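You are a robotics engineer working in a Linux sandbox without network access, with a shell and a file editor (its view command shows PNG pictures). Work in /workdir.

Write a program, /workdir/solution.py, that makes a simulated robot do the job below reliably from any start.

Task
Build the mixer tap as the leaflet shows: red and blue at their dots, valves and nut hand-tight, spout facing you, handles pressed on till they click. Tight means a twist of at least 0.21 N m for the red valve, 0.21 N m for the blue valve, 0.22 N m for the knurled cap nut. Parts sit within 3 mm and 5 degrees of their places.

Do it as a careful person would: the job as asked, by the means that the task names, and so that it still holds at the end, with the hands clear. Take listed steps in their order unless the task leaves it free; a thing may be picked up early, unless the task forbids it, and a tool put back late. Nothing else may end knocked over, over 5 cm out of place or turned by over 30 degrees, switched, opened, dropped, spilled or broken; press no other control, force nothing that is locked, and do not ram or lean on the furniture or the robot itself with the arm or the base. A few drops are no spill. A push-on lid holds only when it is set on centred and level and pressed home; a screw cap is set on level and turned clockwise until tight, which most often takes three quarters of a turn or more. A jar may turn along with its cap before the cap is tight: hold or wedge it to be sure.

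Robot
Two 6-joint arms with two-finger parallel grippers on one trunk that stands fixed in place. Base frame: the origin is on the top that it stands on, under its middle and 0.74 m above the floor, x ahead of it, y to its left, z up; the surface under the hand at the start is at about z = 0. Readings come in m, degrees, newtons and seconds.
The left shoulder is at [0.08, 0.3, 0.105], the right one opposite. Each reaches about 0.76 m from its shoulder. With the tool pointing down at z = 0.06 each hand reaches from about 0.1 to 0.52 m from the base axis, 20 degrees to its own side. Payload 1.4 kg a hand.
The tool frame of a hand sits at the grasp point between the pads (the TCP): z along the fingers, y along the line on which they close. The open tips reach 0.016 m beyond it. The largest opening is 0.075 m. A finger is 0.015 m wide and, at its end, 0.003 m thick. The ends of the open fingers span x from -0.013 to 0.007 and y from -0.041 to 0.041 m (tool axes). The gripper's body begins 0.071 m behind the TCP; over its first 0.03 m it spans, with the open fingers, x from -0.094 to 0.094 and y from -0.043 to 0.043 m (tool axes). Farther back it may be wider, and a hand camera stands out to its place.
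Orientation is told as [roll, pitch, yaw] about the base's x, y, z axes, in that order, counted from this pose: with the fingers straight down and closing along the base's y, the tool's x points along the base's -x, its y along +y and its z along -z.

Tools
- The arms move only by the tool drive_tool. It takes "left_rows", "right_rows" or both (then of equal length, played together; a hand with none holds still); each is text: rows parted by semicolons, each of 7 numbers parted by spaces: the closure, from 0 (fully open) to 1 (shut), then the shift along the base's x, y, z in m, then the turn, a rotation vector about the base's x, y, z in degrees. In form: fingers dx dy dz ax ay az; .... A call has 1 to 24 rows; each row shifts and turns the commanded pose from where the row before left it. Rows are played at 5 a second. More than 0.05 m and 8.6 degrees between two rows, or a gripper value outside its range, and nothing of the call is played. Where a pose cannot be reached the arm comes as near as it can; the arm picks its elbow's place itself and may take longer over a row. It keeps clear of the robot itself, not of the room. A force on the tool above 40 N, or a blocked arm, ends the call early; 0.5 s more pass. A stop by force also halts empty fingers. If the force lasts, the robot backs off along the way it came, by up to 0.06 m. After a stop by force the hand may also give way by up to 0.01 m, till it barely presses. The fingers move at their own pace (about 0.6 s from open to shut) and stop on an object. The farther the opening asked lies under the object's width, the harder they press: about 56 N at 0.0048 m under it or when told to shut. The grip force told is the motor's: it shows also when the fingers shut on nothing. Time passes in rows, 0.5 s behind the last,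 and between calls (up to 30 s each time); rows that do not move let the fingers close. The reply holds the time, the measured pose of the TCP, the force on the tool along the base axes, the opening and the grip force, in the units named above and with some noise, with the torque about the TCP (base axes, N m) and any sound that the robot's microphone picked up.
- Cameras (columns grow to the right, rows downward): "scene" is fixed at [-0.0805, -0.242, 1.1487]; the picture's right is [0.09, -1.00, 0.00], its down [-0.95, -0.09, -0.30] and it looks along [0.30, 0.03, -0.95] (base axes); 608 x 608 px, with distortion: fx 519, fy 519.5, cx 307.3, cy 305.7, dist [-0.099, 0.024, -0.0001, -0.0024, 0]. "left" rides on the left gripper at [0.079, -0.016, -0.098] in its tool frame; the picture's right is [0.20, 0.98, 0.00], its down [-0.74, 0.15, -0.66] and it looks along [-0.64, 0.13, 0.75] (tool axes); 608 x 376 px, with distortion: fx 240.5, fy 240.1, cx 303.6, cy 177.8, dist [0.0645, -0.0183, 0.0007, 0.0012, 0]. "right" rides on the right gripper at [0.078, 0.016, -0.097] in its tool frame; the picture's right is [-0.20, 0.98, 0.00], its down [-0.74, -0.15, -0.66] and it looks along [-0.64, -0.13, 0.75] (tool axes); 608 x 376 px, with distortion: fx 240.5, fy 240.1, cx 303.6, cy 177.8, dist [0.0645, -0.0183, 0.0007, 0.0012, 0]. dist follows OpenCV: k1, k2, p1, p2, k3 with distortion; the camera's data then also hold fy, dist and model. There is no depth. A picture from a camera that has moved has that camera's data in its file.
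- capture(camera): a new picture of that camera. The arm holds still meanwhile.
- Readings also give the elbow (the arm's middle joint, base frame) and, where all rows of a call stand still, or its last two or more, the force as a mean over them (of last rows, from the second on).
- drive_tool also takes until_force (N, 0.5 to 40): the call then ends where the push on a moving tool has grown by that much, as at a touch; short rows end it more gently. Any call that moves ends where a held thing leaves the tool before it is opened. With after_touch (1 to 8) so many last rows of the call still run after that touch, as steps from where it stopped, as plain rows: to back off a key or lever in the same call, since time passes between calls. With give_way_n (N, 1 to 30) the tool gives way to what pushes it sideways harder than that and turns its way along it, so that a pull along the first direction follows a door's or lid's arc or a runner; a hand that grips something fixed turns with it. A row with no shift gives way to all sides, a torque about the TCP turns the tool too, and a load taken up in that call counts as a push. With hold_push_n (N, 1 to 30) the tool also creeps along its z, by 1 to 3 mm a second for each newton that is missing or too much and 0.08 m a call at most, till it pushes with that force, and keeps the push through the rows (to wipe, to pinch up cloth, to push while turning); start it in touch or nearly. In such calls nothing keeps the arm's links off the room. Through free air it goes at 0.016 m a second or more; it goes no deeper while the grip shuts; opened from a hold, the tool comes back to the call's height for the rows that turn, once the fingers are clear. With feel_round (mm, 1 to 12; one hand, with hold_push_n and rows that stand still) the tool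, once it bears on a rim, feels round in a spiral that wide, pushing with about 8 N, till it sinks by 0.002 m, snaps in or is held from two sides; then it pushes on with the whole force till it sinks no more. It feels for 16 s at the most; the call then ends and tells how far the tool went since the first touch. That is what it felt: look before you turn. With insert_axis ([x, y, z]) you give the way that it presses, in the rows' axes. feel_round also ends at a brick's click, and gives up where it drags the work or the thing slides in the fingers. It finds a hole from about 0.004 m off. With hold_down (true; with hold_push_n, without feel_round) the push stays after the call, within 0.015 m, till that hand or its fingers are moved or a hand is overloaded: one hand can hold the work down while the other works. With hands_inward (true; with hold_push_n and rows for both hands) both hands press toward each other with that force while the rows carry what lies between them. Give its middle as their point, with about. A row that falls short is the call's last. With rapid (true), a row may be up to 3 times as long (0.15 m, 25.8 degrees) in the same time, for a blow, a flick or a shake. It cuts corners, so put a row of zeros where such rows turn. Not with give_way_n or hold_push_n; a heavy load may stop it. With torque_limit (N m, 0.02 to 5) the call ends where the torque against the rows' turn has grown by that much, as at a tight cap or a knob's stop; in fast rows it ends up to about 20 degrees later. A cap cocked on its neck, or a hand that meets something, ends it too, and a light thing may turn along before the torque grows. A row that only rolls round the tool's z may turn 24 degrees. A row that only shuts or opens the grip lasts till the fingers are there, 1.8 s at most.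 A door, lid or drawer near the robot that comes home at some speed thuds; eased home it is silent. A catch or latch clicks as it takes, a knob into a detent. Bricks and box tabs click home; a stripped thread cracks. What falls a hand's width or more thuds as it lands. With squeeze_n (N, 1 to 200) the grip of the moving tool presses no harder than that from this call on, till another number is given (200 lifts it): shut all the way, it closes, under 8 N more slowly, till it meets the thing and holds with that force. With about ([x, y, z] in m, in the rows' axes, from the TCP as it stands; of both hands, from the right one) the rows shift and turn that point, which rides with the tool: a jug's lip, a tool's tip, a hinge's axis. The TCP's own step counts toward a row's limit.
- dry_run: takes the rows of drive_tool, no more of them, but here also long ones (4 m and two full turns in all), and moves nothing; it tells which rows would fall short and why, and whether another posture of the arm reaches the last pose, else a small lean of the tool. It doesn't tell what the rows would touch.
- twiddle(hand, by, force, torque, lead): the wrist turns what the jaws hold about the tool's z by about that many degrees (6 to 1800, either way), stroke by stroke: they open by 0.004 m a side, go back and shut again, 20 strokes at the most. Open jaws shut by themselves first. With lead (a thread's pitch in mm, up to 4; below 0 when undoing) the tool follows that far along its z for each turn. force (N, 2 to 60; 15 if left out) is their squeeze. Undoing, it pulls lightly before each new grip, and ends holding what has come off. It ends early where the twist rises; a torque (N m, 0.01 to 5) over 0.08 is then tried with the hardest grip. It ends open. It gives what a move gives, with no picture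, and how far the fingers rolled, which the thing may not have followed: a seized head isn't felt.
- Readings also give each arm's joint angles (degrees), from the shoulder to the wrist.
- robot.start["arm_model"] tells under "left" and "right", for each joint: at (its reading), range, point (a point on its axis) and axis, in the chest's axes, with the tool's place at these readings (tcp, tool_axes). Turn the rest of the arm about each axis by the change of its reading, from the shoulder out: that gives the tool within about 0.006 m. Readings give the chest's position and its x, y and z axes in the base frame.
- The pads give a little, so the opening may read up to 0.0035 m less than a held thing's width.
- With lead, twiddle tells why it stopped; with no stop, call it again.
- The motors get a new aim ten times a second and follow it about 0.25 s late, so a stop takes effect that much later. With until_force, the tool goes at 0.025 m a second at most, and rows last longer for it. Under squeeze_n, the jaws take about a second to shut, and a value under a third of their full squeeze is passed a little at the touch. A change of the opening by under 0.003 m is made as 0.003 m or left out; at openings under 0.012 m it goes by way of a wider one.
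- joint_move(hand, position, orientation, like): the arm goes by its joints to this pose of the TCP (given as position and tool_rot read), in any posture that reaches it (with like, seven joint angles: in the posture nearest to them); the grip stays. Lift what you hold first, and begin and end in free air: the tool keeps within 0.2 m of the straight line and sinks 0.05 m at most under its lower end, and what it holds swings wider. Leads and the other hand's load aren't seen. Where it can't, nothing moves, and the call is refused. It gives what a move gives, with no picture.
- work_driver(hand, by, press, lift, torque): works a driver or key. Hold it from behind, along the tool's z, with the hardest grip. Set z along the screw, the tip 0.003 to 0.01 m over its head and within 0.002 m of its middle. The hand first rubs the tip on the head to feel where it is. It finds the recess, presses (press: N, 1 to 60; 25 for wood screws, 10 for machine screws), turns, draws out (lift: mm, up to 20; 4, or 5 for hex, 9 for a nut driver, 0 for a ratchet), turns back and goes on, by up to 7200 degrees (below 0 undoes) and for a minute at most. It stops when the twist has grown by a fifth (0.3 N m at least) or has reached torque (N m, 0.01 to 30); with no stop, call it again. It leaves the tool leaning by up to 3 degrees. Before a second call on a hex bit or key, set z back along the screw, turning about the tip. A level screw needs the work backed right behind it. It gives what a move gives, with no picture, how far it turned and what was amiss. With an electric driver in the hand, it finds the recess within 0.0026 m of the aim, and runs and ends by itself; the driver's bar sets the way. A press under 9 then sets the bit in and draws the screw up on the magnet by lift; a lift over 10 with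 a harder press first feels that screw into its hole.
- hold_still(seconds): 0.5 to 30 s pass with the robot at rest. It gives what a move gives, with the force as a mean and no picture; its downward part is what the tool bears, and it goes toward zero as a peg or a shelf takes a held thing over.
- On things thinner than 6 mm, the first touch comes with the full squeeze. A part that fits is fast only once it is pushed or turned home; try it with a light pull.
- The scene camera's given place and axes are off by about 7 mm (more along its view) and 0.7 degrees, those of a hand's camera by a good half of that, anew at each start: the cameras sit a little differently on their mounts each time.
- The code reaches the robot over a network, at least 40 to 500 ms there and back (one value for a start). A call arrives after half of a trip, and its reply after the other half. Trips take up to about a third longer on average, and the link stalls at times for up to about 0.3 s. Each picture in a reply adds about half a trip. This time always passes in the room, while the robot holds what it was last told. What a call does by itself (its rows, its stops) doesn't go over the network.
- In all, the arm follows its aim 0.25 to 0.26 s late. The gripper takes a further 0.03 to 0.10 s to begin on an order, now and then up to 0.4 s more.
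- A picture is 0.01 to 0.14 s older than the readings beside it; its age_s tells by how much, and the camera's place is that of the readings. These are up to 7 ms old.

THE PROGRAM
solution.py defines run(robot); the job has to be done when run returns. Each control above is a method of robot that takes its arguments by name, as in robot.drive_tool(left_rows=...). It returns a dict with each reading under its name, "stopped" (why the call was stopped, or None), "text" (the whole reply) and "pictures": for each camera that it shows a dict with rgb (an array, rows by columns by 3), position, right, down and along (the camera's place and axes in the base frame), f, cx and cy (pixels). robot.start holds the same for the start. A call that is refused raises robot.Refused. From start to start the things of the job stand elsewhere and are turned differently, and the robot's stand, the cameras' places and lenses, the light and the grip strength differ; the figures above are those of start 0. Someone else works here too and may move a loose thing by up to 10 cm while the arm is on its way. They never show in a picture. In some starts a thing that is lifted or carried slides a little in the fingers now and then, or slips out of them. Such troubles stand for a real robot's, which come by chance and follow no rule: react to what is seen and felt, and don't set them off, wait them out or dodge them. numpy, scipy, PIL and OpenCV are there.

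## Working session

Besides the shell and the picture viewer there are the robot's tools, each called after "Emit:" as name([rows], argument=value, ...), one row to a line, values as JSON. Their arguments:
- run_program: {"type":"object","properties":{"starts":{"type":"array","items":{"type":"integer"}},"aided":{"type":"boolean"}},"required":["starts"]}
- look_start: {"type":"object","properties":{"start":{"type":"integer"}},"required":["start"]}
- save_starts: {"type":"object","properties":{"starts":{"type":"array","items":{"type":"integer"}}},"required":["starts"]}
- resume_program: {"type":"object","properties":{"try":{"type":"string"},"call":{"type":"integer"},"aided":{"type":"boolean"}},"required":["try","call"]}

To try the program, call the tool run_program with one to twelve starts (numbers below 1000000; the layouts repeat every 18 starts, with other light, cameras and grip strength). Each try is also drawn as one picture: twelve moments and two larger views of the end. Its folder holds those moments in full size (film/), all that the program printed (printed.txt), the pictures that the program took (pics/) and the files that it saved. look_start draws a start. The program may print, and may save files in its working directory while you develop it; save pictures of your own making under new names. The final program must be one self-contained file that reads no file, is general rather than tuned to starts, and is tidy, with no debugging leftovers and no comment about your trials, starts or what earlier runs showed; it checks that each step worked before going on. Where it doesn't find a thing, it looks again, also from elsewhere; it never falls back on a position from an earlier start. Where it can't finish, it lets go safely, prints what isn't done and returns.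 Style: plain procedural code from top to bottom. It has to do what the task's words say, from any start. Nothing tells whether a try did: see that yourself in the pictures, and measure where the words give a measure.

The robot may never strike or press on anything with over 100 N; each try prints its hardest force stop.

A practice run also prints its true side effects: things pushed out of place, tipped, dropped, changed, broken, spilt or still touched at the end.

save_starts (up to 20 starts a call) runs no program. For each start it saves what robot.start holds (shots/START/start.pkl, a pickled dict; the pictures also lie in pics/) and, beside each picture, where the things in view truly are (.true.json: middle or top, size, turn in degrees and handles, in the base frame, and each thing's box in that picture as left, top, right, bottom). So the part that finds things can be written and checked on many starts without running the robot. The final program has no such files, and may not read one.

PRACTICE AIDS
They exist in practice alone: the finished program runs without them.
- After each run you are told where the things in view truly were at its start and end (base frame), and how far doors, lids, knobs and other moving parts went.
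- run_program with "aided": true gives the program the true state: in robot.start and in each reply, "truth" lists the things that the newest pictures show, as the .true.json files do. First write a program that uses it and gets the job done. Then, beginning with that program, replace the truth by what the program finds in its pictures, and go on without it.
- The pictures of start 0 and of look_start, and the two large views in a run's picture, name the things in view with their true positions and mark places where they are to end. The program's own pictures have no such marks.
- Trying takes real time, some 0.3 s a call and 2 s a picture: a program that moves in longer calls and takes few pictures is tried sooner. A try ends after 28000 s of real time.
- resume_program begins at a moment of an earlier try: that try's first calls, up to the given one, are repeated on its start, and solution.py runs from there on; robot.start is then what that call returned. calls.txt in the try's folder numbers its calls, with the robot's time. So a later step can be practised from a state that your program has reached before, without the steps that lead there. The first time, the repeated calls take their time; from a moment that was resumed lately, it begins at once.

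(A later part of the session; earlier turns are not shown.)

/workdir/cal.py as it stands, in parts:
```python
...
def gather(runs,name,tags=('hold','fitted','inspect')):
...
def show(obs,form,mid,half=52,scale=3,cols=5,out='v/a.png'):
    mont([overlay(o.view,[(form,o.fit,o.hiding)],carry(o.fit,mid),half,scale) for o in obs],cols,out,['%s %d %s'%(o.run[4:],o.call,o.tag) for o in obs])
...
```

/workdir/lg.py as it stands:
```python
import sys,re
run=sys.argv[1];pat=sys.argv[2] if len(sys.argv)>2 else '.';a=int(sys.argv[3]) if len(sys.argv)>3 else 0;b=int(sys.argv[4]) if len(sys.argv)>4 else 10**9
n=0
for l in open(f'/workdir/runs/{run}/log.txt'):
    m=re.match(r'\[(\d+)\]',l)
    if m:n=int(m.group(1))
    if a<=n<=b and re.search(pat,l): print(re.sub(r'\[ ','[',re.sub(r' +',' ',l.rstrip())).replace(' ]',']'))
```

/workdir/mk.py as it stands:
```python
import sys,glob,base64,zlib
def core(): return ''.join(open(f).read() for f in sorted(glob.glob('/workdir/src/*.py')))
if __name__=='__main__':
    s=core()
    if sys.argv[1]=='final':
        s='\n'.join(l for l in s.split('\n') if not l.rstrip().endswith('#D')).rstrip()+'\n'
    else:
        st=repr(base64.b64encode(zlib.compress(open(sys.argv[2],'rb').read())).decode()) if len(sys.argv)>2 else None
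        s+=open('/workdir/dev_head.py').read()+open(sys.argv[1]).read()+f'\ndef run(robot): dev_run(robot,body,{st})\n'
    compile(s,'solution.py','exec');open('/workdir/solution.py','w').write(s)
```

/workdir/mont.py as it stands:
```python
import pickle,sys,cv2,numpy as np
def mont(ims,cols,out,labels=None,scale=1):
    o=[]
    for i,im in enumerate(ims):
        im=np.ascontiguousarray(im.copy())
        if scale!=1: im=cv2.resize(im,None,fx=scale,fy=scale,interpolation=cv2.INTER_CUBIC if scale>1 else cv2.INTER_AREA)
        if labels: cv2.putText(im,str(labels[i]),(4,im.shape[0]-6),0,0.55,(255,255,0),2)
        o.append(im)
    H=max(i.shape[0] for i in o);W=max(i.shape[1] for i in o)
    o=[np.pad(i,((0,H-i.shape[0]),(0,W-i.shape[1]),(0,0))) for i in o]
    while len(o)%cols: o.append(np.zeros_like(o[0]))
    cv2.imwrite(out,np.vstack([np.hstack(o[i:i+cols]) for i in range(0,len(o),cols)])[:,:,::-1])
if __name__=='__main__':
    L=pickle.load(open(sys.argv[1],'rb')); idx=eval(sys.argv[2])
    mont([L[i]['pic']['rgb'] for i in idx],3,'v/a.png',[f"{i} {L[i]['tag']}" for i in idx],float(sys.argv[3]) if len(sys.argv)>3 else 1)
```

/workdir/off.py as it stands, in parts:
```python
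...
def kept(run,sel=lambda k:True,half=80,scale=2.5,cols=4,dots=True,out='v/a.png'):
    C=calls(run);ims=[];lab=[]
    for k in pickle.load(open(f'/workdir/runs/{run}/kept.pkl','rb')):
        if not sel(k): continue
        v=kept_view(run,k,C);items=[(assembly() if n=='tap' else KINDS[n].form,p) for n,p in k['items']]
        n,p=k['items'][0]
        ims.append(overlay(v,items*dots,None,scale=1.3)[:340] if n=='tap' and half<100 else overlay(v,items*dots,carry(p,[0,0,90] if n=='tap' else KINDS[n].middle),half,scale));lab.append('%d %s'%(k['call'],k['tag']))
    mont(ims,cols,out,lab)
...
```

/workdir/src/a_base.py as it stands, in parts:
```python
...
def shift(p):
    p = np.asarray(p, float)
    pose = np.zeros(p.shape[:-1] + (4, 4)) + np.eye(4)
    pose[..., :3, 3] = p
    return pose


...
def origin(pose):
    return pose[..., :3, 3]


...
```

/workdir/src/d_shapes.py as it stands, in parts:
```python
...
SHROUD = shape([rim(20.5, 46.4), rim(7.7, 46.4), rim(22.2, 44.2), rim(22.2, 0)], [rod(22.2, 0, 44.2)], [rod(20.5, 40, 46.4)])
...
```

View /workdir/runs/025_start18/film.png

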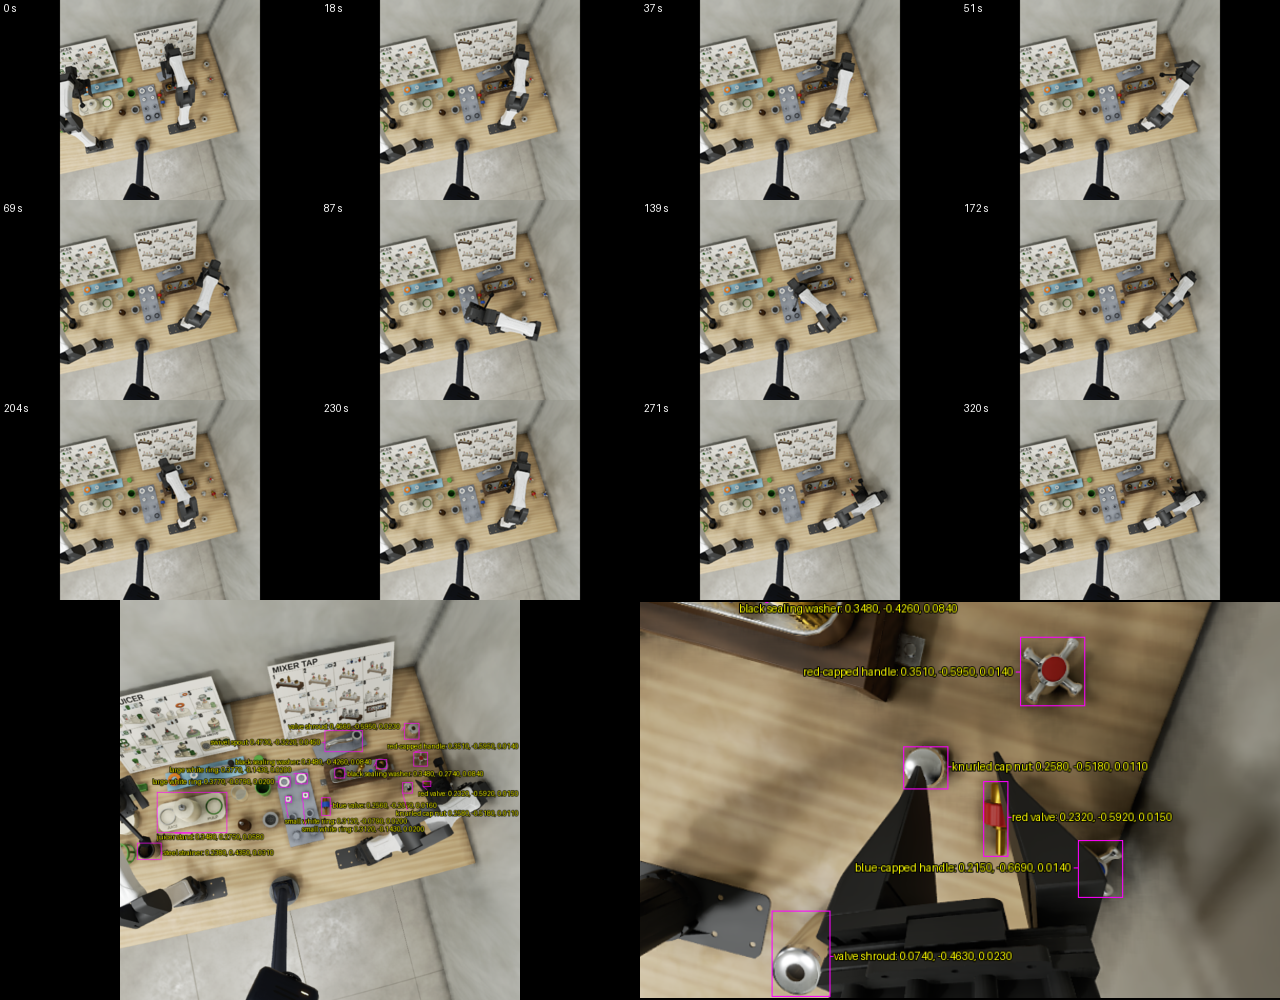

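```bash
cd /workdir; for s in 20 21 28 29; do echo == $s; python lg.py 025_start$s 'TROUBLE|inspect .*ring|gripped|found|take .*ring' 70 3000 | grep -a -B2 -A0 TROUBLE | cut -c1-150 | head -24; done
```

```text
== 20
[338] gripped 29.6 52.7 [-0.38 0.12 9.63]
[489] gripped 41.9 52.6 [0.8 0.58 6.37]
[597] TROUBLE the shroud did not go into its place
--
[733] inspect small ring 0.56 0.83 0.92 [0.71 0.6 -0.12] [0.01 0.09 -0.03 0.71 0.6 -0.12]
[738] gripped 15.3 53.0 [2.2 0.15 11.44]
[740] TROUBLE the small ring sits badly in the fingers
--
[751] inspect small ring 0.68 0.7 1.0 [-4.14 -3.08 2.73] [0.78 -0.77 -1.24 -1.66 -2.11 2.73]
[753] inspect small ring 0.13 0.57 1.0 [-0.06 -0.35 0.18] [0.81 -0.99 -1.26 -0.1 -0.38 0.18]
[753] TROUBLE the small ring is no longer where it was
--
[764] inspect small ring 0.32 0.67 1.0 [3.93 7.48 0.83] [-0.25 0.37 0.6 -0.06 -1.01 0.83]
[767] inspect small ring 0.18 0.56 1.0 [2.67 0.69 0.46] [0.97 -0.26 -0.05 -0.34 -0.85 0.46]
[767] TROUBLE the small ring is no longer where it was
--
[779] inspect small ring 0.45 0.53 1.0 [2.26 2.38 0.61] [-0.57 0.23 0.01 -0.23 -0.1 0.61]
[781] inspect small ring 0.18 0.56 1.0 [1.79 1.2 0.11] [-0.22 0.85 1.24 0.32 -0.29 0.11]
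[781] TROUBLE the small ring is no longer where it was
--
[795] inspect small ring 0.23 0.52 1.0 [1.34 1.16 -0.12] [-0.88 0.84 0.81 -0.13 -0.31 -0.12]
[800] gripped 15.3 53.3 [3.38 -1.06 20.76]
[802] TROUBLE the small ring sits badly in the fingers
[805] TROUBLE the small ring sits badly in the fingers
== 21
[465] inspect small ring 0.94 1.0 0.66 [-1.81 0.12 -0.2] [0.76 -0.21 0.05 0.68 0.59 -0.2]
[468] inspect small ring 0.18 0.98 0.66 [1.14 0.24 -0.06] [0.96 -0.21 0.02 -0.37 0.2 -0.06]
[468] TROUBLE the small ring is no longer where it was
--
[616] inspect large ring 0.93 1.0 0.55 [-1.77 -0.28 -0.24] [0.98 -0.04 -0.15 0.73 0.19 -0.24]
[619] inspect large ring 0.17 0.88 0.55 [1.88 -0.82 0.09] [0.55 -0.19 -0.03 0.37 0.66 0.09]
[619] TROUBLE the large ring is no longer where it was
== 28
[478] inspect small ring 0.92 1.0 0.74 [-0.91 -0.11 0.47] [0.61 -0.37 -0.08 -0.43 -0.63 0.47]
[481] inspect small ring 0.16 0.79 0.66 [-0.25 -0.54 -0.39] [0.12 -0.47 0.14 -0.26 0.96 -0.39]
[481] TROUBLE the small ring is no longer where it was
--
[631] inspect large ring 0.91 1.0 0.55 [-1.8 -0.96 -0.73] [0.7 -0.62 -0.05 0.68 0.01 -0.73]
[634] inspect large ring 0.19 0.86 0.56 [0.42 1.05 -0.24] [0.82 -0.93 -0.03 0.38 1.02 -0.25]
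[634] TROUBLE the large ring is no longer where it was
== 29
[87] gripped 0.0 44.8 [-0.4 0.28 16.96]
[87] TROUBLE a part slipped out of the fingers
[97] found blue valve 0.44 [17.48 87.19 -17.96 -38.86 169.21 13.38]
[108] gripped 0.0 42.3 [-2.46 1. 15.22]
[108] TROUBLE a part slipped out of the fingers
[116] found blue valve 0.44 [8.3 87.19 -8.68 -62.1 161.18 10.91]
[128] gripped 0.0 42.7 [-2.78 1.19 16.02]
[128] TROUBLE a part slipped out of the fingers
--
[598] inspect small ring 0.94 1.0 0.9 [-2.04 0.48 0.43] [0.68 -0.73 -0.05 -1.06 -0.55 0.43]
[601] inspect small ring 0.18 0.9 0.67 [-0.43 1.18 -0.34] [0.39 -0.46 0. -0.45 -0.34 -0.34]
[601] TROUBLE the small ring is no longer where it was
--
[642] inspect small ring 0.9 1.0 0.86 [-3.91 0.4 0.3] [2.06 -1.49 -0.15 0.04 -0.17 0.31]
[645] inspect small ring 0.13 0.73 0.94 [0.34 0.02 0.1] [0.97 -0.86 0.04 0.31 -0.01 0.1]
[645] TROUBLE the small ring is no longer where it was
--
[697] inspect large ring 0.92 1.0 0.55 [-2.49 1.05 -0.71] [-0.06 -0.62 0.05 1.49 0.55 -0.71]
[700] inspect large ring 0.17 0.72 0.54 [0.75 1.23 0.27] [0.41 -0.56 0.02 -0.77 -0.28 0.27]
[700] TROUBLE the large ring is no longer where it was
--
[713] inspect large ring 0.88 0.97 0.56 [-2.37 0.44 -0.64] [0.87 -0.07 -0.06 0.13 -0.09 -0.64]
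[716] inspect large ring 0.19 0.91 0.86 [2.22 -1.26 0.43] [0.31 -0.07 -0.03 -0.79 0.23 0.43]
[716] TROUBLE the large ring is no longer where it was
```

```bash
cd /workdir; python lg.py 025_start29 . 66 90 | cut -c1-150; python lg.py 025_start20 . 722 752 | cut -c1-150; python - <<'E'
exec(open('off.py').read())
kept('025_start20',lambda k:k['call'] in (731,733,740,741,742,743,751,753,764,767,795,802),half=70,scale=2.5,cols=5)
kept('025_start29',lambda k:k['call']<150,half=90,scale=2,cols=5,out='v/b.png')
E
```

```text
[66] hold red valve 0.62 0.82 [0.35 -1.1 0.54 -0.04 -0.18 0.3] 29.6
[69] hold red valve 0.71 0.89 [0.2 1.38 0.3 -0.01 -0.19 0.73] 29.6
[70] settle [-1.2 -0.99 -0.49]
[71] lower 3.0 2.82 [1.2, 0.3, 0.2]
[72] lower 6.0 4.66 [-0.4, -0.2, -0.6]
[73] lower 9.0 8.11 [0.4, 0.4, 1.3]
[74] lower 12.0 8.25 [0.7, 1.3, 2.6]
[75] lower 15.0 8.56 [0.8, 0.0, 5.3]
[77] prepare blue valve 32.12
[77] take blue valve lean -95 cost 14.0 (50, 7.5, 4) 5.5 [55.23 43.7 67.91 69.1 93.99 -98.71]
[80] inspect blue valve 0.48 0.76 0.76 [-1.67 -0.24 -1.41] [0.02 0.05 0.26 -0.61 0.39 -1.44]
[81] settle [0.99 1.27 0.29]
[82] inspect blue valve 0.51 0.78 0.56 [-0.17 0.15 -0.11] [-0.11 -0.24 -0.23 -0.23 0.04 0.03]
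[84] settle [1.5 -0.99 6.75]
[85] settle [1.71 -1.2 6.56]
[86] settle [0.28 0.12 6.02]
[87] gripped 0.0 44.8 [-0.4 0.28 16.96]
[87] TROUBLE a part slipped out of the fingers
[722] lower 3.0 2.3 [0.4, 0.2, 0.4]
[723] lower 5.37 4.31 [0.4, -0.1, 1.3]
[724] tap 0.69 434 [0.04 0.01 0.01 0.41 -0.47 -0.18]
[724] hold small ring 0.69 0.96 [0.19 -3.72 -0.2 1.26 -0.13 -0.48] 19.2
[724] HELD est-true [2.85 0.29 -2.12] along ray 3.6 tilt 4.3 true 3
[724] inserted [2.99 0.32 114.88] 4.27
[727] tap 0.71 484 [-0.17 -0.17 0.22 -0.54 0.96 -0.42]
[727] fitted small ring 0.67 0.82 0.75 [1.22 0.1 0.56] tilt 5.1 yaw -10.1
[727] TRUE [0. 76. 112.] est-true [1.34 0.23 0.05] tilt 0 yaw -93.0
[727] checkpoint s7
[727] === STEP 7 small ring
[727] take small ring lean 15 cost 2.38 (2, 21.5, 3.5) 5.5 [43.31 41.59 68.02 55.56 91.28 2.99]
[730] inspect small ring 0.93 1.0 0.94 [-2.34 0.41 0.45] [0.48 -0.13 0.06 0.15 -0.11 0.45]
[731] settle [2.14 1.23 -0.59]
[732] settle [-0.4 -0.68 -3.84]
[733] inspect small ring 0.56 0.83 0.92 [0.71 0.6 -0.12] [0.01 0.09 -0.03 0.71 0.6 -0.12]
[735] settle [-0.27 0.75 2.34]
[736] settle [-0.25 1.58 1.13]
[737] settle [0.44 0.17 0.06]
[738] gripped 15.3 53.0 [2.2 0.15 11.44]
[740] hold small ring 0.3 0.64 [0.03 -8.13 -0.03 2.83 -0.22 -0.87] 15.4
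[740] TROUBLE the small ring sits badly in the fingers
[742] hold small ring 0.25 0.52 [-0.06 -6.9 0.06 3.01 -0.32 -0.88] 15.5
[743] settle [-18.87 -3.66 9.01]
[744] settle [-15.3 -2.26 8.3]
[745] lower 3.0 0.09 [0.8, -0.9, 20.8]
[746] lower 6.0 0.3 [1.7, -0.2, 23.3]
[748] take small ring lean 15 cost 1.88 (2, 21.5, 3.5) 5.5 [75.16 10.47 114.34 41.51 89.4 14.28]
[751] inspect small ring 0.68 0.7 1.0 [-4.14 -3.08 2.73] [0.78 -0.77 -1.24 -1.66 -2.11 2.73]
[752] settle [-0.25 -0.33 0.18]
```

View /workdir/v/a.png

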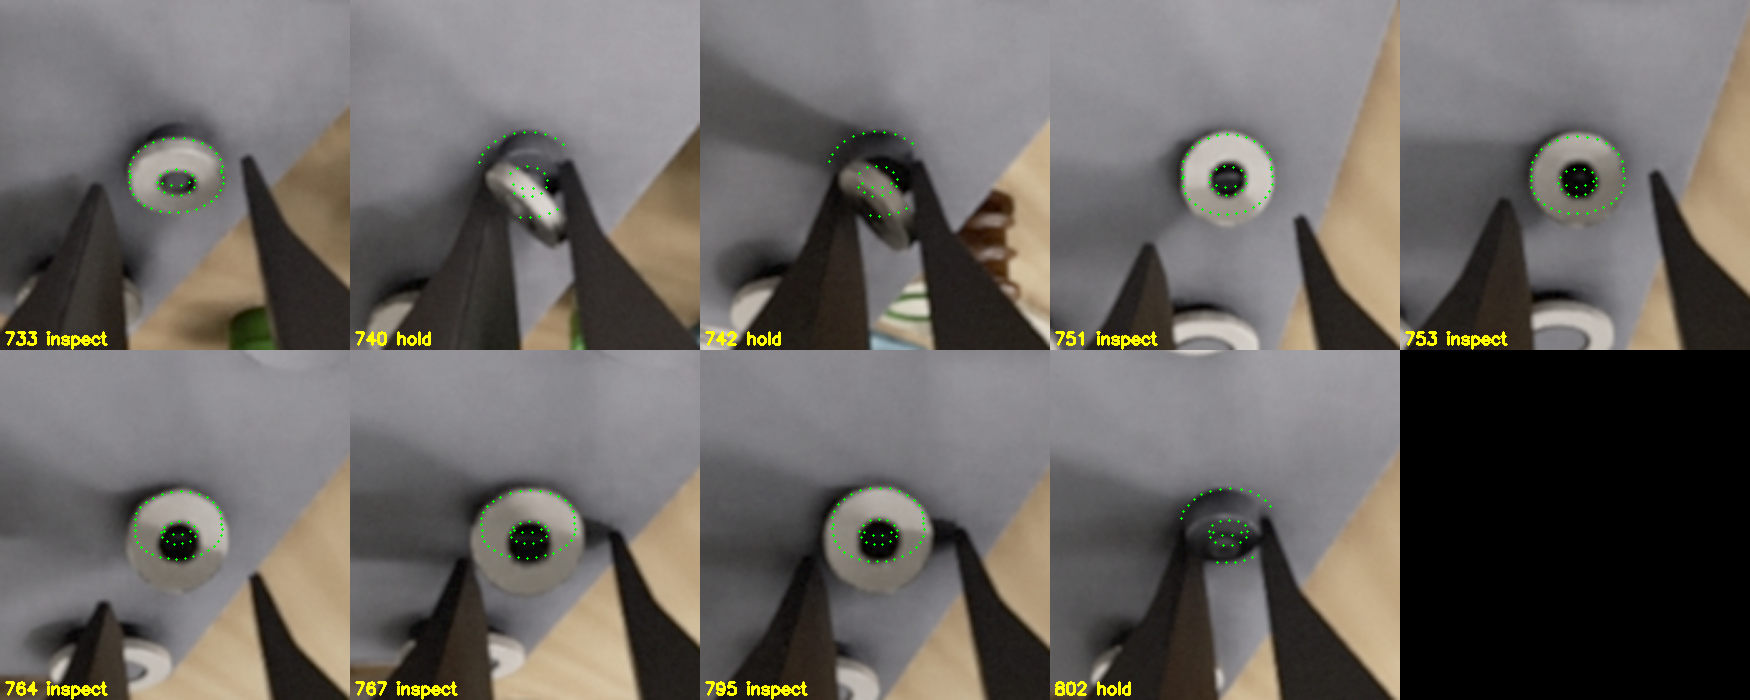

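View /workdir/v/b.png

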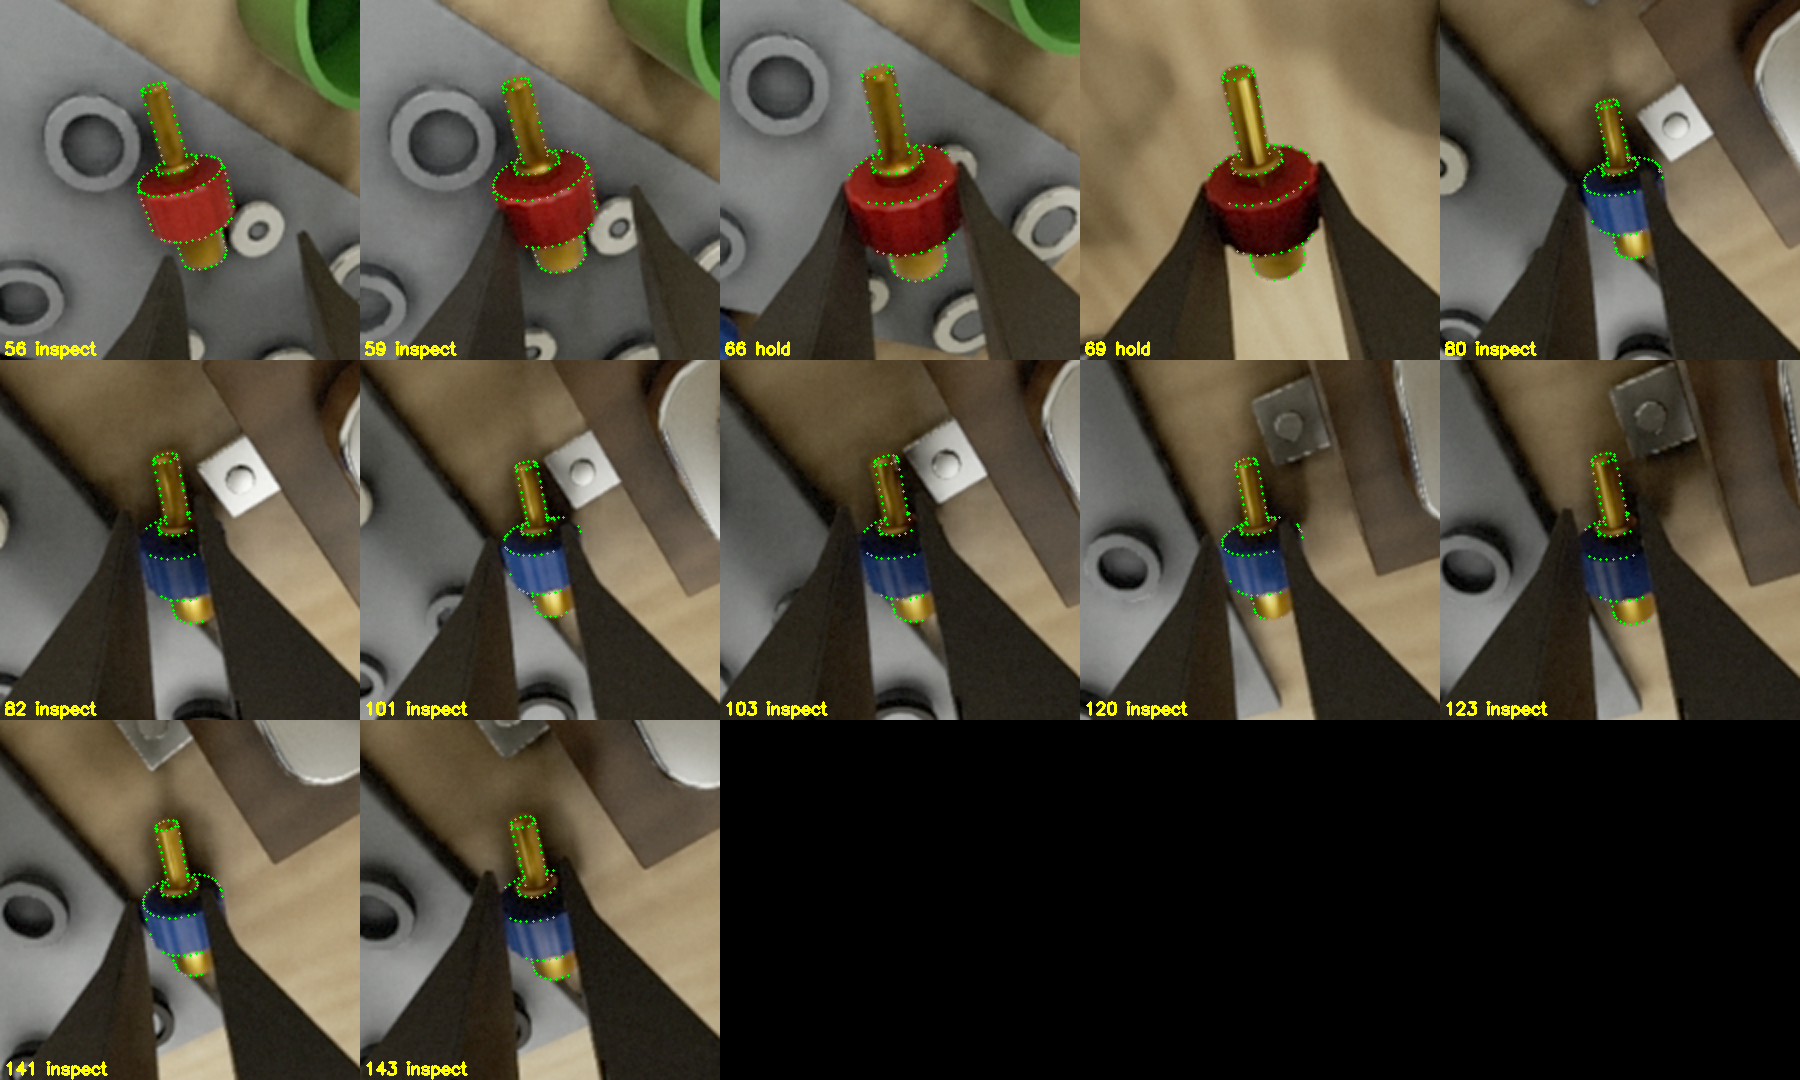

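```bash
cd /workdir; python lg.py 025_start31 . 126 139 | cut -c1-150; python lg.py 025_start23 'take|gripped|peck|inserted|fitted sh|TRUE|HELD|TROUBLE' 330 480 | cut -c1-130 | head -30; python - <<'E'
exec(open('off.py').read())
kept('025_start31',lambda k:125<k['call']<141,half=90,scale=2,cols=5,out='v/a.png')
E
```

```text
[126] settle [1.37 -0.31 0.16]
[127] inspect red valve 0.62 0.82 0.9 [-0.65 0.01 0.65] [-0.21 0.04 -0.01 -0.63 0.12 0.65]
[129] settle [-0.57 -0.28 -0.09]
[130] gripped 29.4 51.8 [-0.09 -0.25 10.06]
[131] stopped stopped in row 5 (right hand): the held thing left the tool; the commanded pose is now the measured one []
[132] hold red valve 0.37 0.52 [-0.07 -2.93 0.09 10.34 0.14 0.58] 7.0
[132] TROUBLE the red valve sits badly in the fingers
[134] hold red valve 0.37 0.47 [-0.13 -3.36 0.15 10.02 0.21 0.93] 7.0
[134] TROUBLE the red valve sits badly in the fingers
[136] hold red valve 0.36 0.46 [0. -3.54 0. 9.92 0.15 0.5] 7.0
[136] TROUBLE the red valve sits badly in the fingers
[138] hold red valve 0.37 0.52 [-0.16 -3.35 0.19 9.99 0.17 0.73] 7.0
[138] TROUBLE the red valve sits badly in the fingers
[335] take shroud lean 30 cost 2.3 (30, 44, 9) 5.5 [6.99 -24.21 147.25 30.31 94.51 4.97]
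[344] gripped 42.0 51.0 [0.3 -0.81 6.48]
[348] HELD est-true [8.71 4.74 -2.22] along ray 9.8 tilt 0.6 true 4
[353] HELD est-true [7.75 5.45 -10.74] along ray 13.2 tilt 18.5 true 4
[355] peck 0 0 [-0. 0.51 1.45]
[358] pecked [1.96 1.81 -2.28] inside -6
[361] HELD est-true [11.47 6.78 -7.44] along ray 14.2 tilt 2.0 true 22
[362] peck 0 0 [-0.06 -0.24 4.12]
[366] pecked [2.69 1.84 -2.3] inside -6
[370] HELD est-true [11.13 6.21 -8.48] along ray 14.2 tilt 2.2 true 20
[373] peck 1 0 [0.71 0.13 2.97]
[379] pecked [4.35 2.62 -7.36] inside -6
[385] HELD est-true [11.94 6.1 -4.39] along ray 13.7 tilt 5.3 true 18
[385] inserted [7.91 3.97 82.51] 5.33
[388] fitted shroud 0.27 0.53 0.95 [0.09 1.12 15.65] tilt 1.21 yaw 30.22
[388] TRUE [-6. 73. 110.] est-true [6.51 4.37 -8.55] tilt 18 yaw -121.0
[390] fitted shroud 0.16 0.41 0.95 [0.72 -0.19 2.25] tilt 0.19 yaw 30.22
[390] TRUE [-6. 73. 110.] est-true [6.69 2.88 -21.95] tilt 18 yaw -121.0
[392] fitted shroud 0.17 0.41 0.98 [-0.76 0.15 3.44] tilt 0.25 yaw 30.22
[392] TRUE [-6. 73. 110.] est-true [5.16 3.08 -20.76] tilt 18 yaw -121.0
[392] TROUBLE the shroud does not sit in its place
[397] take shroud lean 25 cost 1.78 (30, 44, 9) 5.5 [34.33 35.16 75.89 53.79 97.59 22.44]
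[408] gripped 0.0 35.2 [-0.06 1.11 4.93]
[408] TROUBLE a part slipped out of the fingers
```

View /workdir/v/a.png

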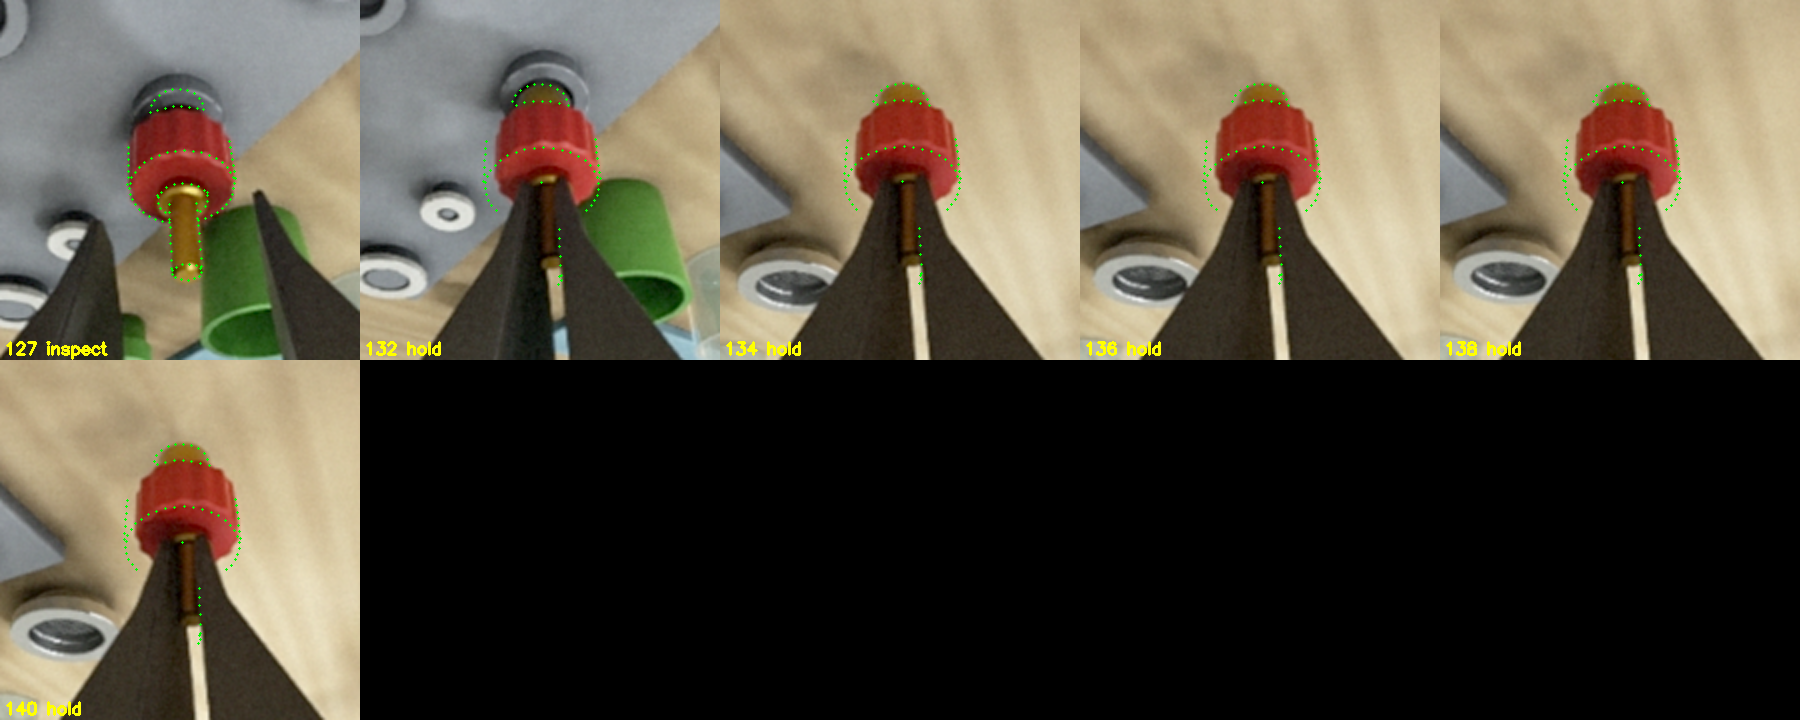

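```bash
cd /workdir; python lg.py 025_start23 'inspect|hold|settle|stopped' 335 354 | cut -c1-150;  python lg.py 025_start26 'take|gripped|peck|inserted|HELD|TROUBLE' 540 662 | cut -c1-130 | tail -42 | head -24; python - <<'E'
exec(open('off.py').read())
kept('025_start23',lambda k:335<k['call']<393 and k['tag']!='tap',half=90,scale=2,cols=5,out='v/a.png')
E
```

```text
[338] inspect shroud 0.62 0.71 0.95 [5.1 0.79 -1.04] [0.83 1.47 -0.16 0.19 -0.05 -1.06]
[339] settle [1.14 -0.04 1.88]
[340] inspect shroud 0.51 0.7 0.94 [2.24 0.09 0.4] [0.59 -0.19 -0.85 -0.85 -0.17 0.4]
[342] settle [-0.09 0.09 0.7]
[343] settle [-0.38 0.8 0.36]
[346] hold shroud 0.51 0.63 [-0.06 0.23 0.12 -2.14 -0.01 -0.77] 42.0
[348] hold shroud 0.5 0.61 [0.19 -0.32 -0.43 -0.19 -0.27 0.67] 42.0
[349] settle [-0.74 -0.32 -2.1]
[350] settle [0.03 0.14 -0.39]
[351] settle [3.53 2.44 5.68]
[352] settle [4.01 2.11 4.94]
[353] hold shroud 0.63 0.68 [-0.25 20.18 1.05 7.56 0.02 5.34] 42.0
[354] settle [-0.49 0.79 -1.67]
[548] inserted [1.46 0.78 65.61] 1.43
[553] take large ring lean 40 cost 4.43 (2, 37, 3.5) 5.5 [45.09 46.88 65.96 29.06 86.42 -0.91]
[564] gripped 35.5 57.9 [3.46 -0.08 11.62]
[568] HELD est-true [0.03 0.28 0.86] along ray -0.1 tilt 1.0 true 0
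[573] HELD est-true [-0.48 -0.1 0.48] along ray -0.6 tilt 0.8 true 1
[576] peck 0 0 [-0.05 0.32 1.93]
[579] pecked [1.36 0.12 0.25] inside -0.2
[582] HELD est-true [-0.75 0.13 0.43] along ray -0.7 tilt 0.4 true 1
[584] peck 0 0 [0.27 0.23 3.8]
[587] pecked [0.84 0.49 0.27] inside -0.2
[590] HELD est-true [-0.17 -0.48 -0.27] along ray -0.3 tilt 0.1 true 0
[594] peck 1 0 [2.12 0.71 4.27]
[597] pecked [4.94 2.47 1.68] inside -0.2
[601] HELD est-true [-0.23 -0.48 -0.11] along ray -0.3 tilt 0.6 true 0
[605] peck -1 0 [-0.19 -1.15 4.14]
[608] pecked [1.26 0.89 0.74] inside -0.2
[612] HELD est-true [-1.27 -0.25 0.21] along ray -1.3 tilt 0.4 true 1
[616] peck 2 0 [2.55 0.75 3.09]
[619] pecked [5.19 2.62 1.28] inside -0.2
[622] HELD est-true [-0.15 0.31 0.21] along ray -0.1 tilt 0.7 true 1
[624] peck -2 0 [-1.9 -0.8 4.3]
[626] pecked [1.42 0.65 3.74] inside -0.2
[629] HELD est-true [1.32 0.62 0.12] along ray 1.4 tilt 0.2 true 0
[630] peck 0 1 [-0.29 0.7 3.28]
```

View /workdir/v/a.png

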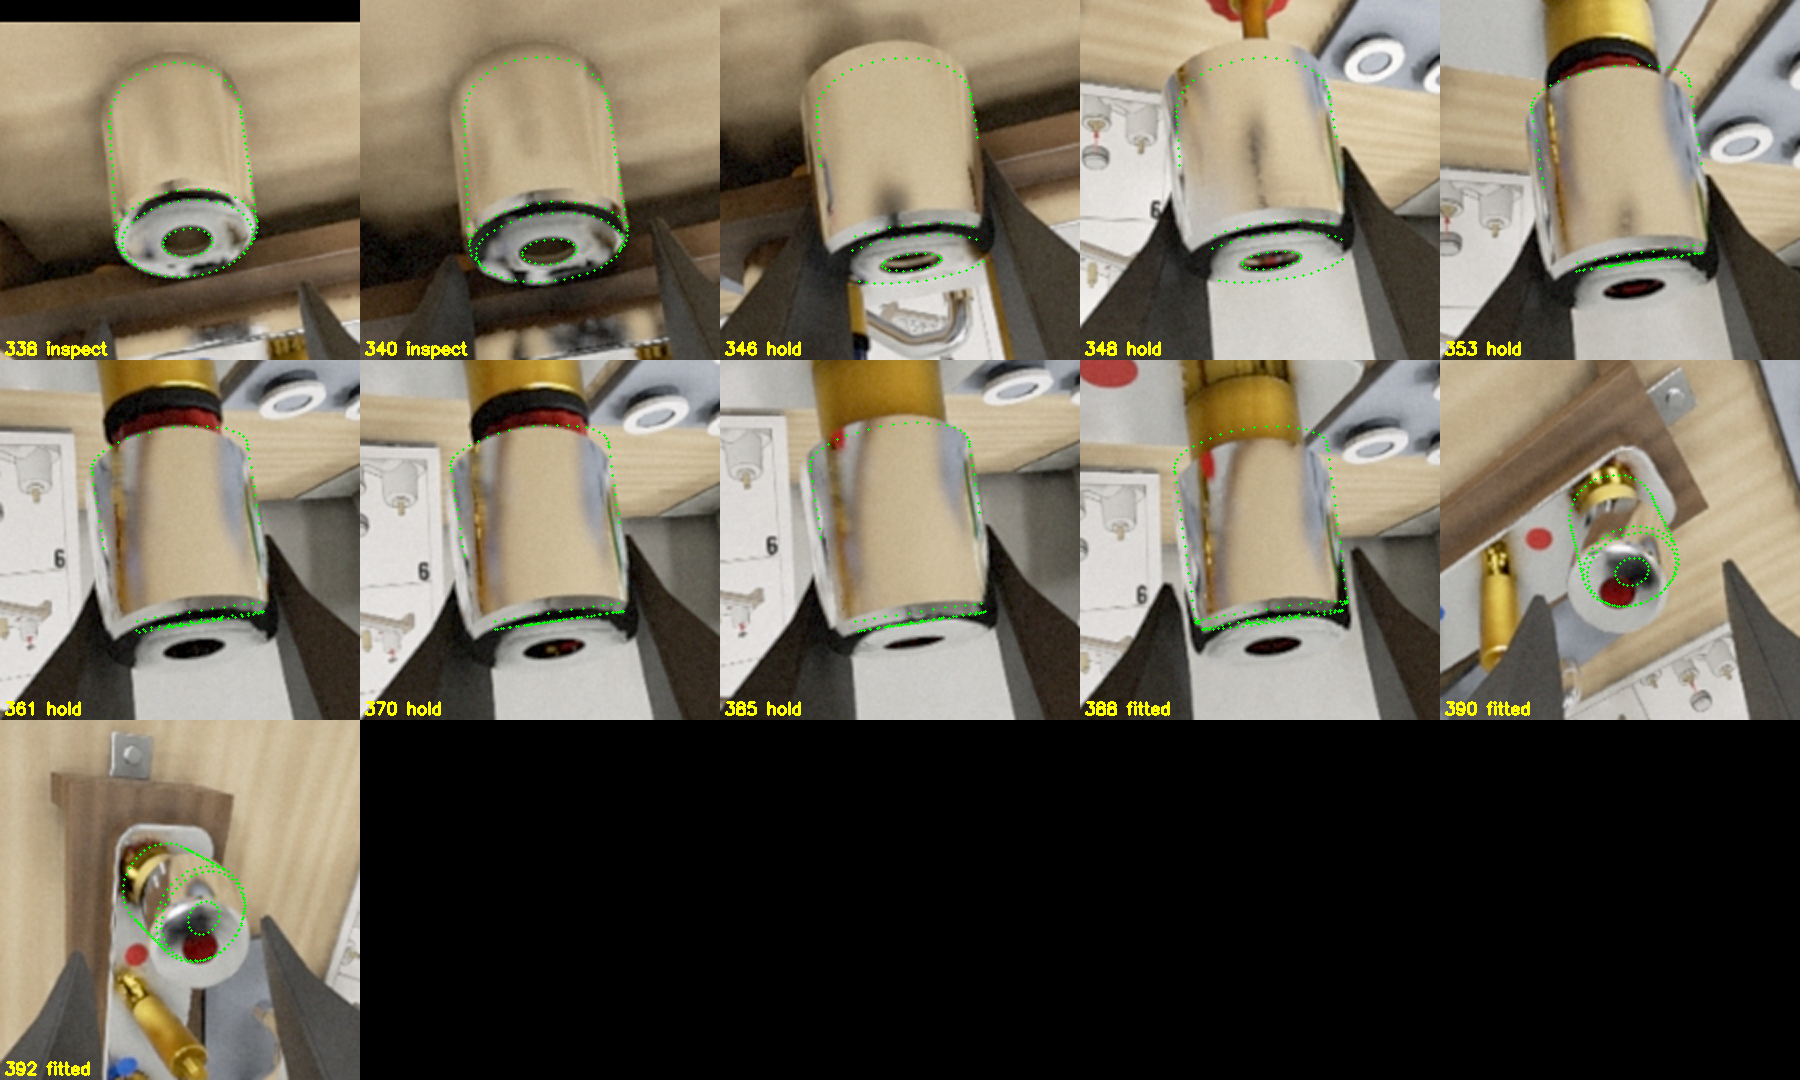

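```bash
cd /workdir; cat > st.py <<'E'
import sys,re,glob,numpy as np,collections
D=collections.defaultdict(lambda:collections.defaultdict(list))
for f in sorted(glob.glob(f'runs/{sys.argv[1]}_*/log.txt')):
    st=None;s=f.split('start')[1].split('/')[0];first=True
    for l in open(f):
        num=lambda t:[float(x) for x in re.findall(r'-?\d+\.?\d*(?:e-?\d+)?',t)]
        b=l.split('] ',1)[-1].strip()
        if b.startswith('=== STEP'): st=b[9:];D[st]['pecks'].append(0);first=True
        if st is None: continue
        if b.startswith('peck '): D[st]['pecks'][-1]+=1
        if b.startswith('gripped'): D[st]['open'].append(num(b)[0])
        if b.startswith('HELD') and D[st]['pecks'][-1]==0: v=num(b);D[st]['held'].append((s,np.hypot(v[0],v[1]),v[3],v[4]-v[5]))
        if b.startswith('TRUE') and first: v=num(b);first=False;D[st]['true'].append('%s:%d/%d'%(s,v[2],v[6]))
for st,d in D.items():
    h=np.array([x[1:] for x in d['held']]).reshape(-1,3)
    print(st,'pecks',*d['pecks'],'| open %.1f-%.1f'%(min(d['open']+[99]),max(d['open']+[0])),'| xy err med %.1f max %.1f depth %.1f tilt sd %.1f'%(np.median(h[:,0]),h[:,0].max(),np.median(h[:,1]),h[:,2].std()) if len(h) else '','|',*d['true'])
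E
python st.py 025; grep -a -h -E 'swivel|twists \[|fitted spout' runs/025_start2[1289]/log.txt | cut -c1-150 | sed 's/  */ /g' | head -50; grep -a 'stopped' runs/025_start22/log.txt | grep -v torque | cut -c1-160
```

```text
0 washer pecks 1 1 1 1 1 3 2 1 2 1 | open 32.8-33.5 | xy err med 0.6 max 3.1 depth 0.4 tilt sd 2.6 | 18:84/0 20:84/0 21:84/0 22:86/9 23:85/6 24:86/9 26:84/0 28:86/8 29:84/0 31:84/0
1 washer pecks 1 10 1 1 1 1 2 1 1 1 | open 32.9-33.7 | xy err med 0.9 max 1.6 depth 0.6 tilt sd 0.8 | 18:84/0 20:84/0 21:84/0 22:84/0 23:86/10 24:84/0 26:84/0 28:84/0 29:84/0 31:84/0
2 red valve pecks 0 1 1 1 1 0 1 1 2 0 | open 0.0-29.7 | xy err med 1.3 max 2.5 depth 1.4 tilt sd 0.8 | 20:105/0 21:105/0 22:105/0 23:105/0 26:105/0 28:105/0 29:105/0
3 blue valve pecks 8 4 1 1 1 8 2 | open 28.9-29.7 | xy err med 1.6 max 3.7 depth 1.6 tilt sd 1.8 | 20:105/0 21:105/0 22:105/0 23:105/0 26:105/0 28:105/0 29:105/0
4 shroud pecks 12 1 1 3 1 1 6 | open 0.0-43.3 | xy err med 1.2 max 9.9 depth 0.8 tilt sd 5.1 | 20:86/0 21:86/0 22:86/0 23:110/18 26:86/0 28:86/0 29:86/0
5 shroud pecks 1 1 6 2 1 2 | open 41.6-42.9 | xy err med 1.6 max 4.1 depth 1.9 tilt sd 3.3 | 20:86/0 21:86/0 22:86/0 26:86/0 28:86/0 29:86/0
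6 small ring pecks 3 2 2 1 1 1 | open 19.8-20.7 | xy err med 0.7 max 2.3 depth 0.6 tilt sd 0.4 | 20:112/0 21:112/0 22:112/0 26:112/0 28:112/0 29:112/0
7 small ring pecks 0 5 1 1 1 2 | open 15.3-20.6 | xy err med 1.4 max 3.4 depth 0.6 tilt sd 11.8 | 21:112/0 22:112/0 26:112/0 28:112/0 29:112/0
8 large ring pecks 1 1 1 1 1 | open 36.4-36.7 | xy err med 0.9 max 3.2 depth 0.6 tilt sd 3.0 | 21:65/0 22:65/0 26:65/0 28:65/0 29:65/0
9 spout pecks 1 1 1 1 1 | open 35.2-35.5 | xy err med 3.5 max 5.2 depth 1.7 tilt sd 0.3 | 21:102/2 22:102/2 26:102/2 28:102/2 29:102/2
10 large ring pecks 1 1 10 5 2 | open 35.1-35.6 | xy err med 0.6 max 2.1 depth 0.3 tilt sd 4.4 | 21:117/2 22:117/2 28:117/2 29:117/2
11 nut pecks 1 1 1 1 | open 33.7-35.0 | xy err med 1.3 max 2.7 depth 0.7 tilt sd 0.9 | 21:138/0 22:138/0 28:138/0 29:138/0
12 red handle pecks 2 8 1 1 | open 48.7-49.0 | xy err med 1.7 max 13.5 depth 1.9 tilt sd 1.7 | 21:129/0 22:129/0 28:129/0 29:129/0
13 blue handle pecks 1 1 5 2 | open 48.8-48.9 | xy err med 1.9 max 4.3 depth 1.8 tilt sd 0.5 | 21:129/0 22:129/0 28:129/0 29:129/0
[238] twists [0.0, 0.23, 0.33, 0.36, 0.5, 0.51]
[356] twists [0.0, 0.18, 0.31, 0.42, 0.56, 0.76]
[611] fitted spout 0.63 0.83 0.66 [-0.59 -0.24 0.89] tilt 1.65 yaw -177.36
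[613] fitted spout 0.63 0.82 0.86 [-0.99 0.52 -1.19] tilt 0.72 yaw -176.29
[821] twists [0.0, 0.13, 0.38, 0.38, 0.63, 0.6]
[826] fitted spout 0.55 0.78 0.66 [-0.99 -1.11 -0.05] tilt 0.42 yaw -179.68
[251] twists [0.0, 0.16, 0.36, 0.29, 0.32, 0.35, 0.51, 0.55]
[353] twists [0.0, 0.12, 0.25, 0.5, 0.5]
[609] fitted spout 0.56 0.73 0.68 [ 0.7 0.12 -0.37] tilt 1.41 yaw -174.72
[611] fitted spout 0.61 0.77 0.97 [-0.63 0.62 1.68] tilt 0.43 yaw -173.93
[617] swivelled -6.07 15.1 [-1.5, -0.6, -0.4]
[621] fitted spout 0.63 0.74 0.92 [ 0.43 -0.59 0.34] tilt 1.02 yaw -180.0
[827] twists [0.0, 0.34, 0.55, 0.7]
[832] fitted spout 0.59 0.89 0.68 [-0.55 -0.88 3.6 ] tilt 0.16 yaw 178.29
[248] twists [0.0, 0.14, 0.25, 0.31, 0.51, 0.49]
[407] twists [0.0, 0.14, 0.22, 0.28, 0.39, 0.45, 0.96, 0.77]
[626] fitted spout 0.54 0.8 0.71 [ 0.36 -0.35 0.64] tilt 1.7 yaw -177.59
[628] fitted spout 0.59 0.79 0.92 [-0.03 -0.04 0.23] tilt 0.92 yaw -178.27
[857] twists [0.0, 0.23, 0.39, 0.66, 0.57]
[861] fitted spout 0.56 0.76 0.66 [-1.08 -0.91 -0.54] tilt 0.48 yaw 178.64
[340] twists [0.0, 0.28, 0.39, 0.42, 0.59, 0.67]
[458] twists [0.0, 0.1, 0.44, 0.4, 0.43, 0.72, 0.67]
[811] fitted spout 0.57 0.73 0.67 [ 0.27 -0.51 0.44] tilt 1.97 yaw -179.1
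[813] fitted spout 0.61 0.81 0.93 [ 1.1 -0.07 -1.09] tilt 0.5 yaw -179.62
[1019] twists [0.0, 0.24, 0.12, 0.05, 0.05, 0.2, 0.29, 0.49, 0.59]
[1023] fitted spout 0.58 0.75 0.5 [ 1.97 0.58 -3.07] tilt 0.96 yaw 179.82
[837] stopped stopped in row 1 (right hand): the force on the tool passed its limit at 45 N (the readings are from after the stop); the commanded pose is now th
[839] stopped stopped in row 2 (right hand): the force on the tool passed its limit at 40 N (the readings are from after the stop); the commanded pose is now th
[841] stopped stopped in row 1 (right hand): the force on the tool passed its limit at 57 N (the readings are from after the stop); the commanded pose is now th
[846] stopped None ['right hand out of reach, approached as far as the arm can: row 13 (row 13: joint 4 at its end (1 is at the shoulder); short by 0.019 m and 
[983] stopped None ['right hand out of reach, approached as far as the arm can: row 4 (row 4: joint 4 at its end (1 is at the shoulder); short by 0.028 m and 2.
[984] stopped None ['right hand out of reach, approached as far as the arm can: row 1 (row 1: joint 4 at its end (1 is at the shoulder); short by 0.019 m and 1.
    raise Failed("the arm was stopped on its way")
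<run_path>.Failed: the arm was stopped on its way
```

```bash
cd /workdir; cat > t0.py <<'E'
exec(open('cal.py').read())
runs=sorted(r.split('/')[-1] for r in glob.glob('runs/025_*'))
obs=[o for o in gather(runs,'shroud',('hold','fitted')) if o.true is not None and o.tilt<=1]
print(len(obs));seen=set();sel=[]
for o in obs:
    if (o.run,o.tag) in seen: continue
    seen.add((o.run,o.tag));sel.append(o)
    o.fit=shift(o.true)@o.tap@shift(-origin(o.tap))@shift([0,0,-23.2])
show(sel[:10],SHROUD,[0,0,25],half=68,scale=2.6,cols=5)
E
python t0.py
```

```text
18
```

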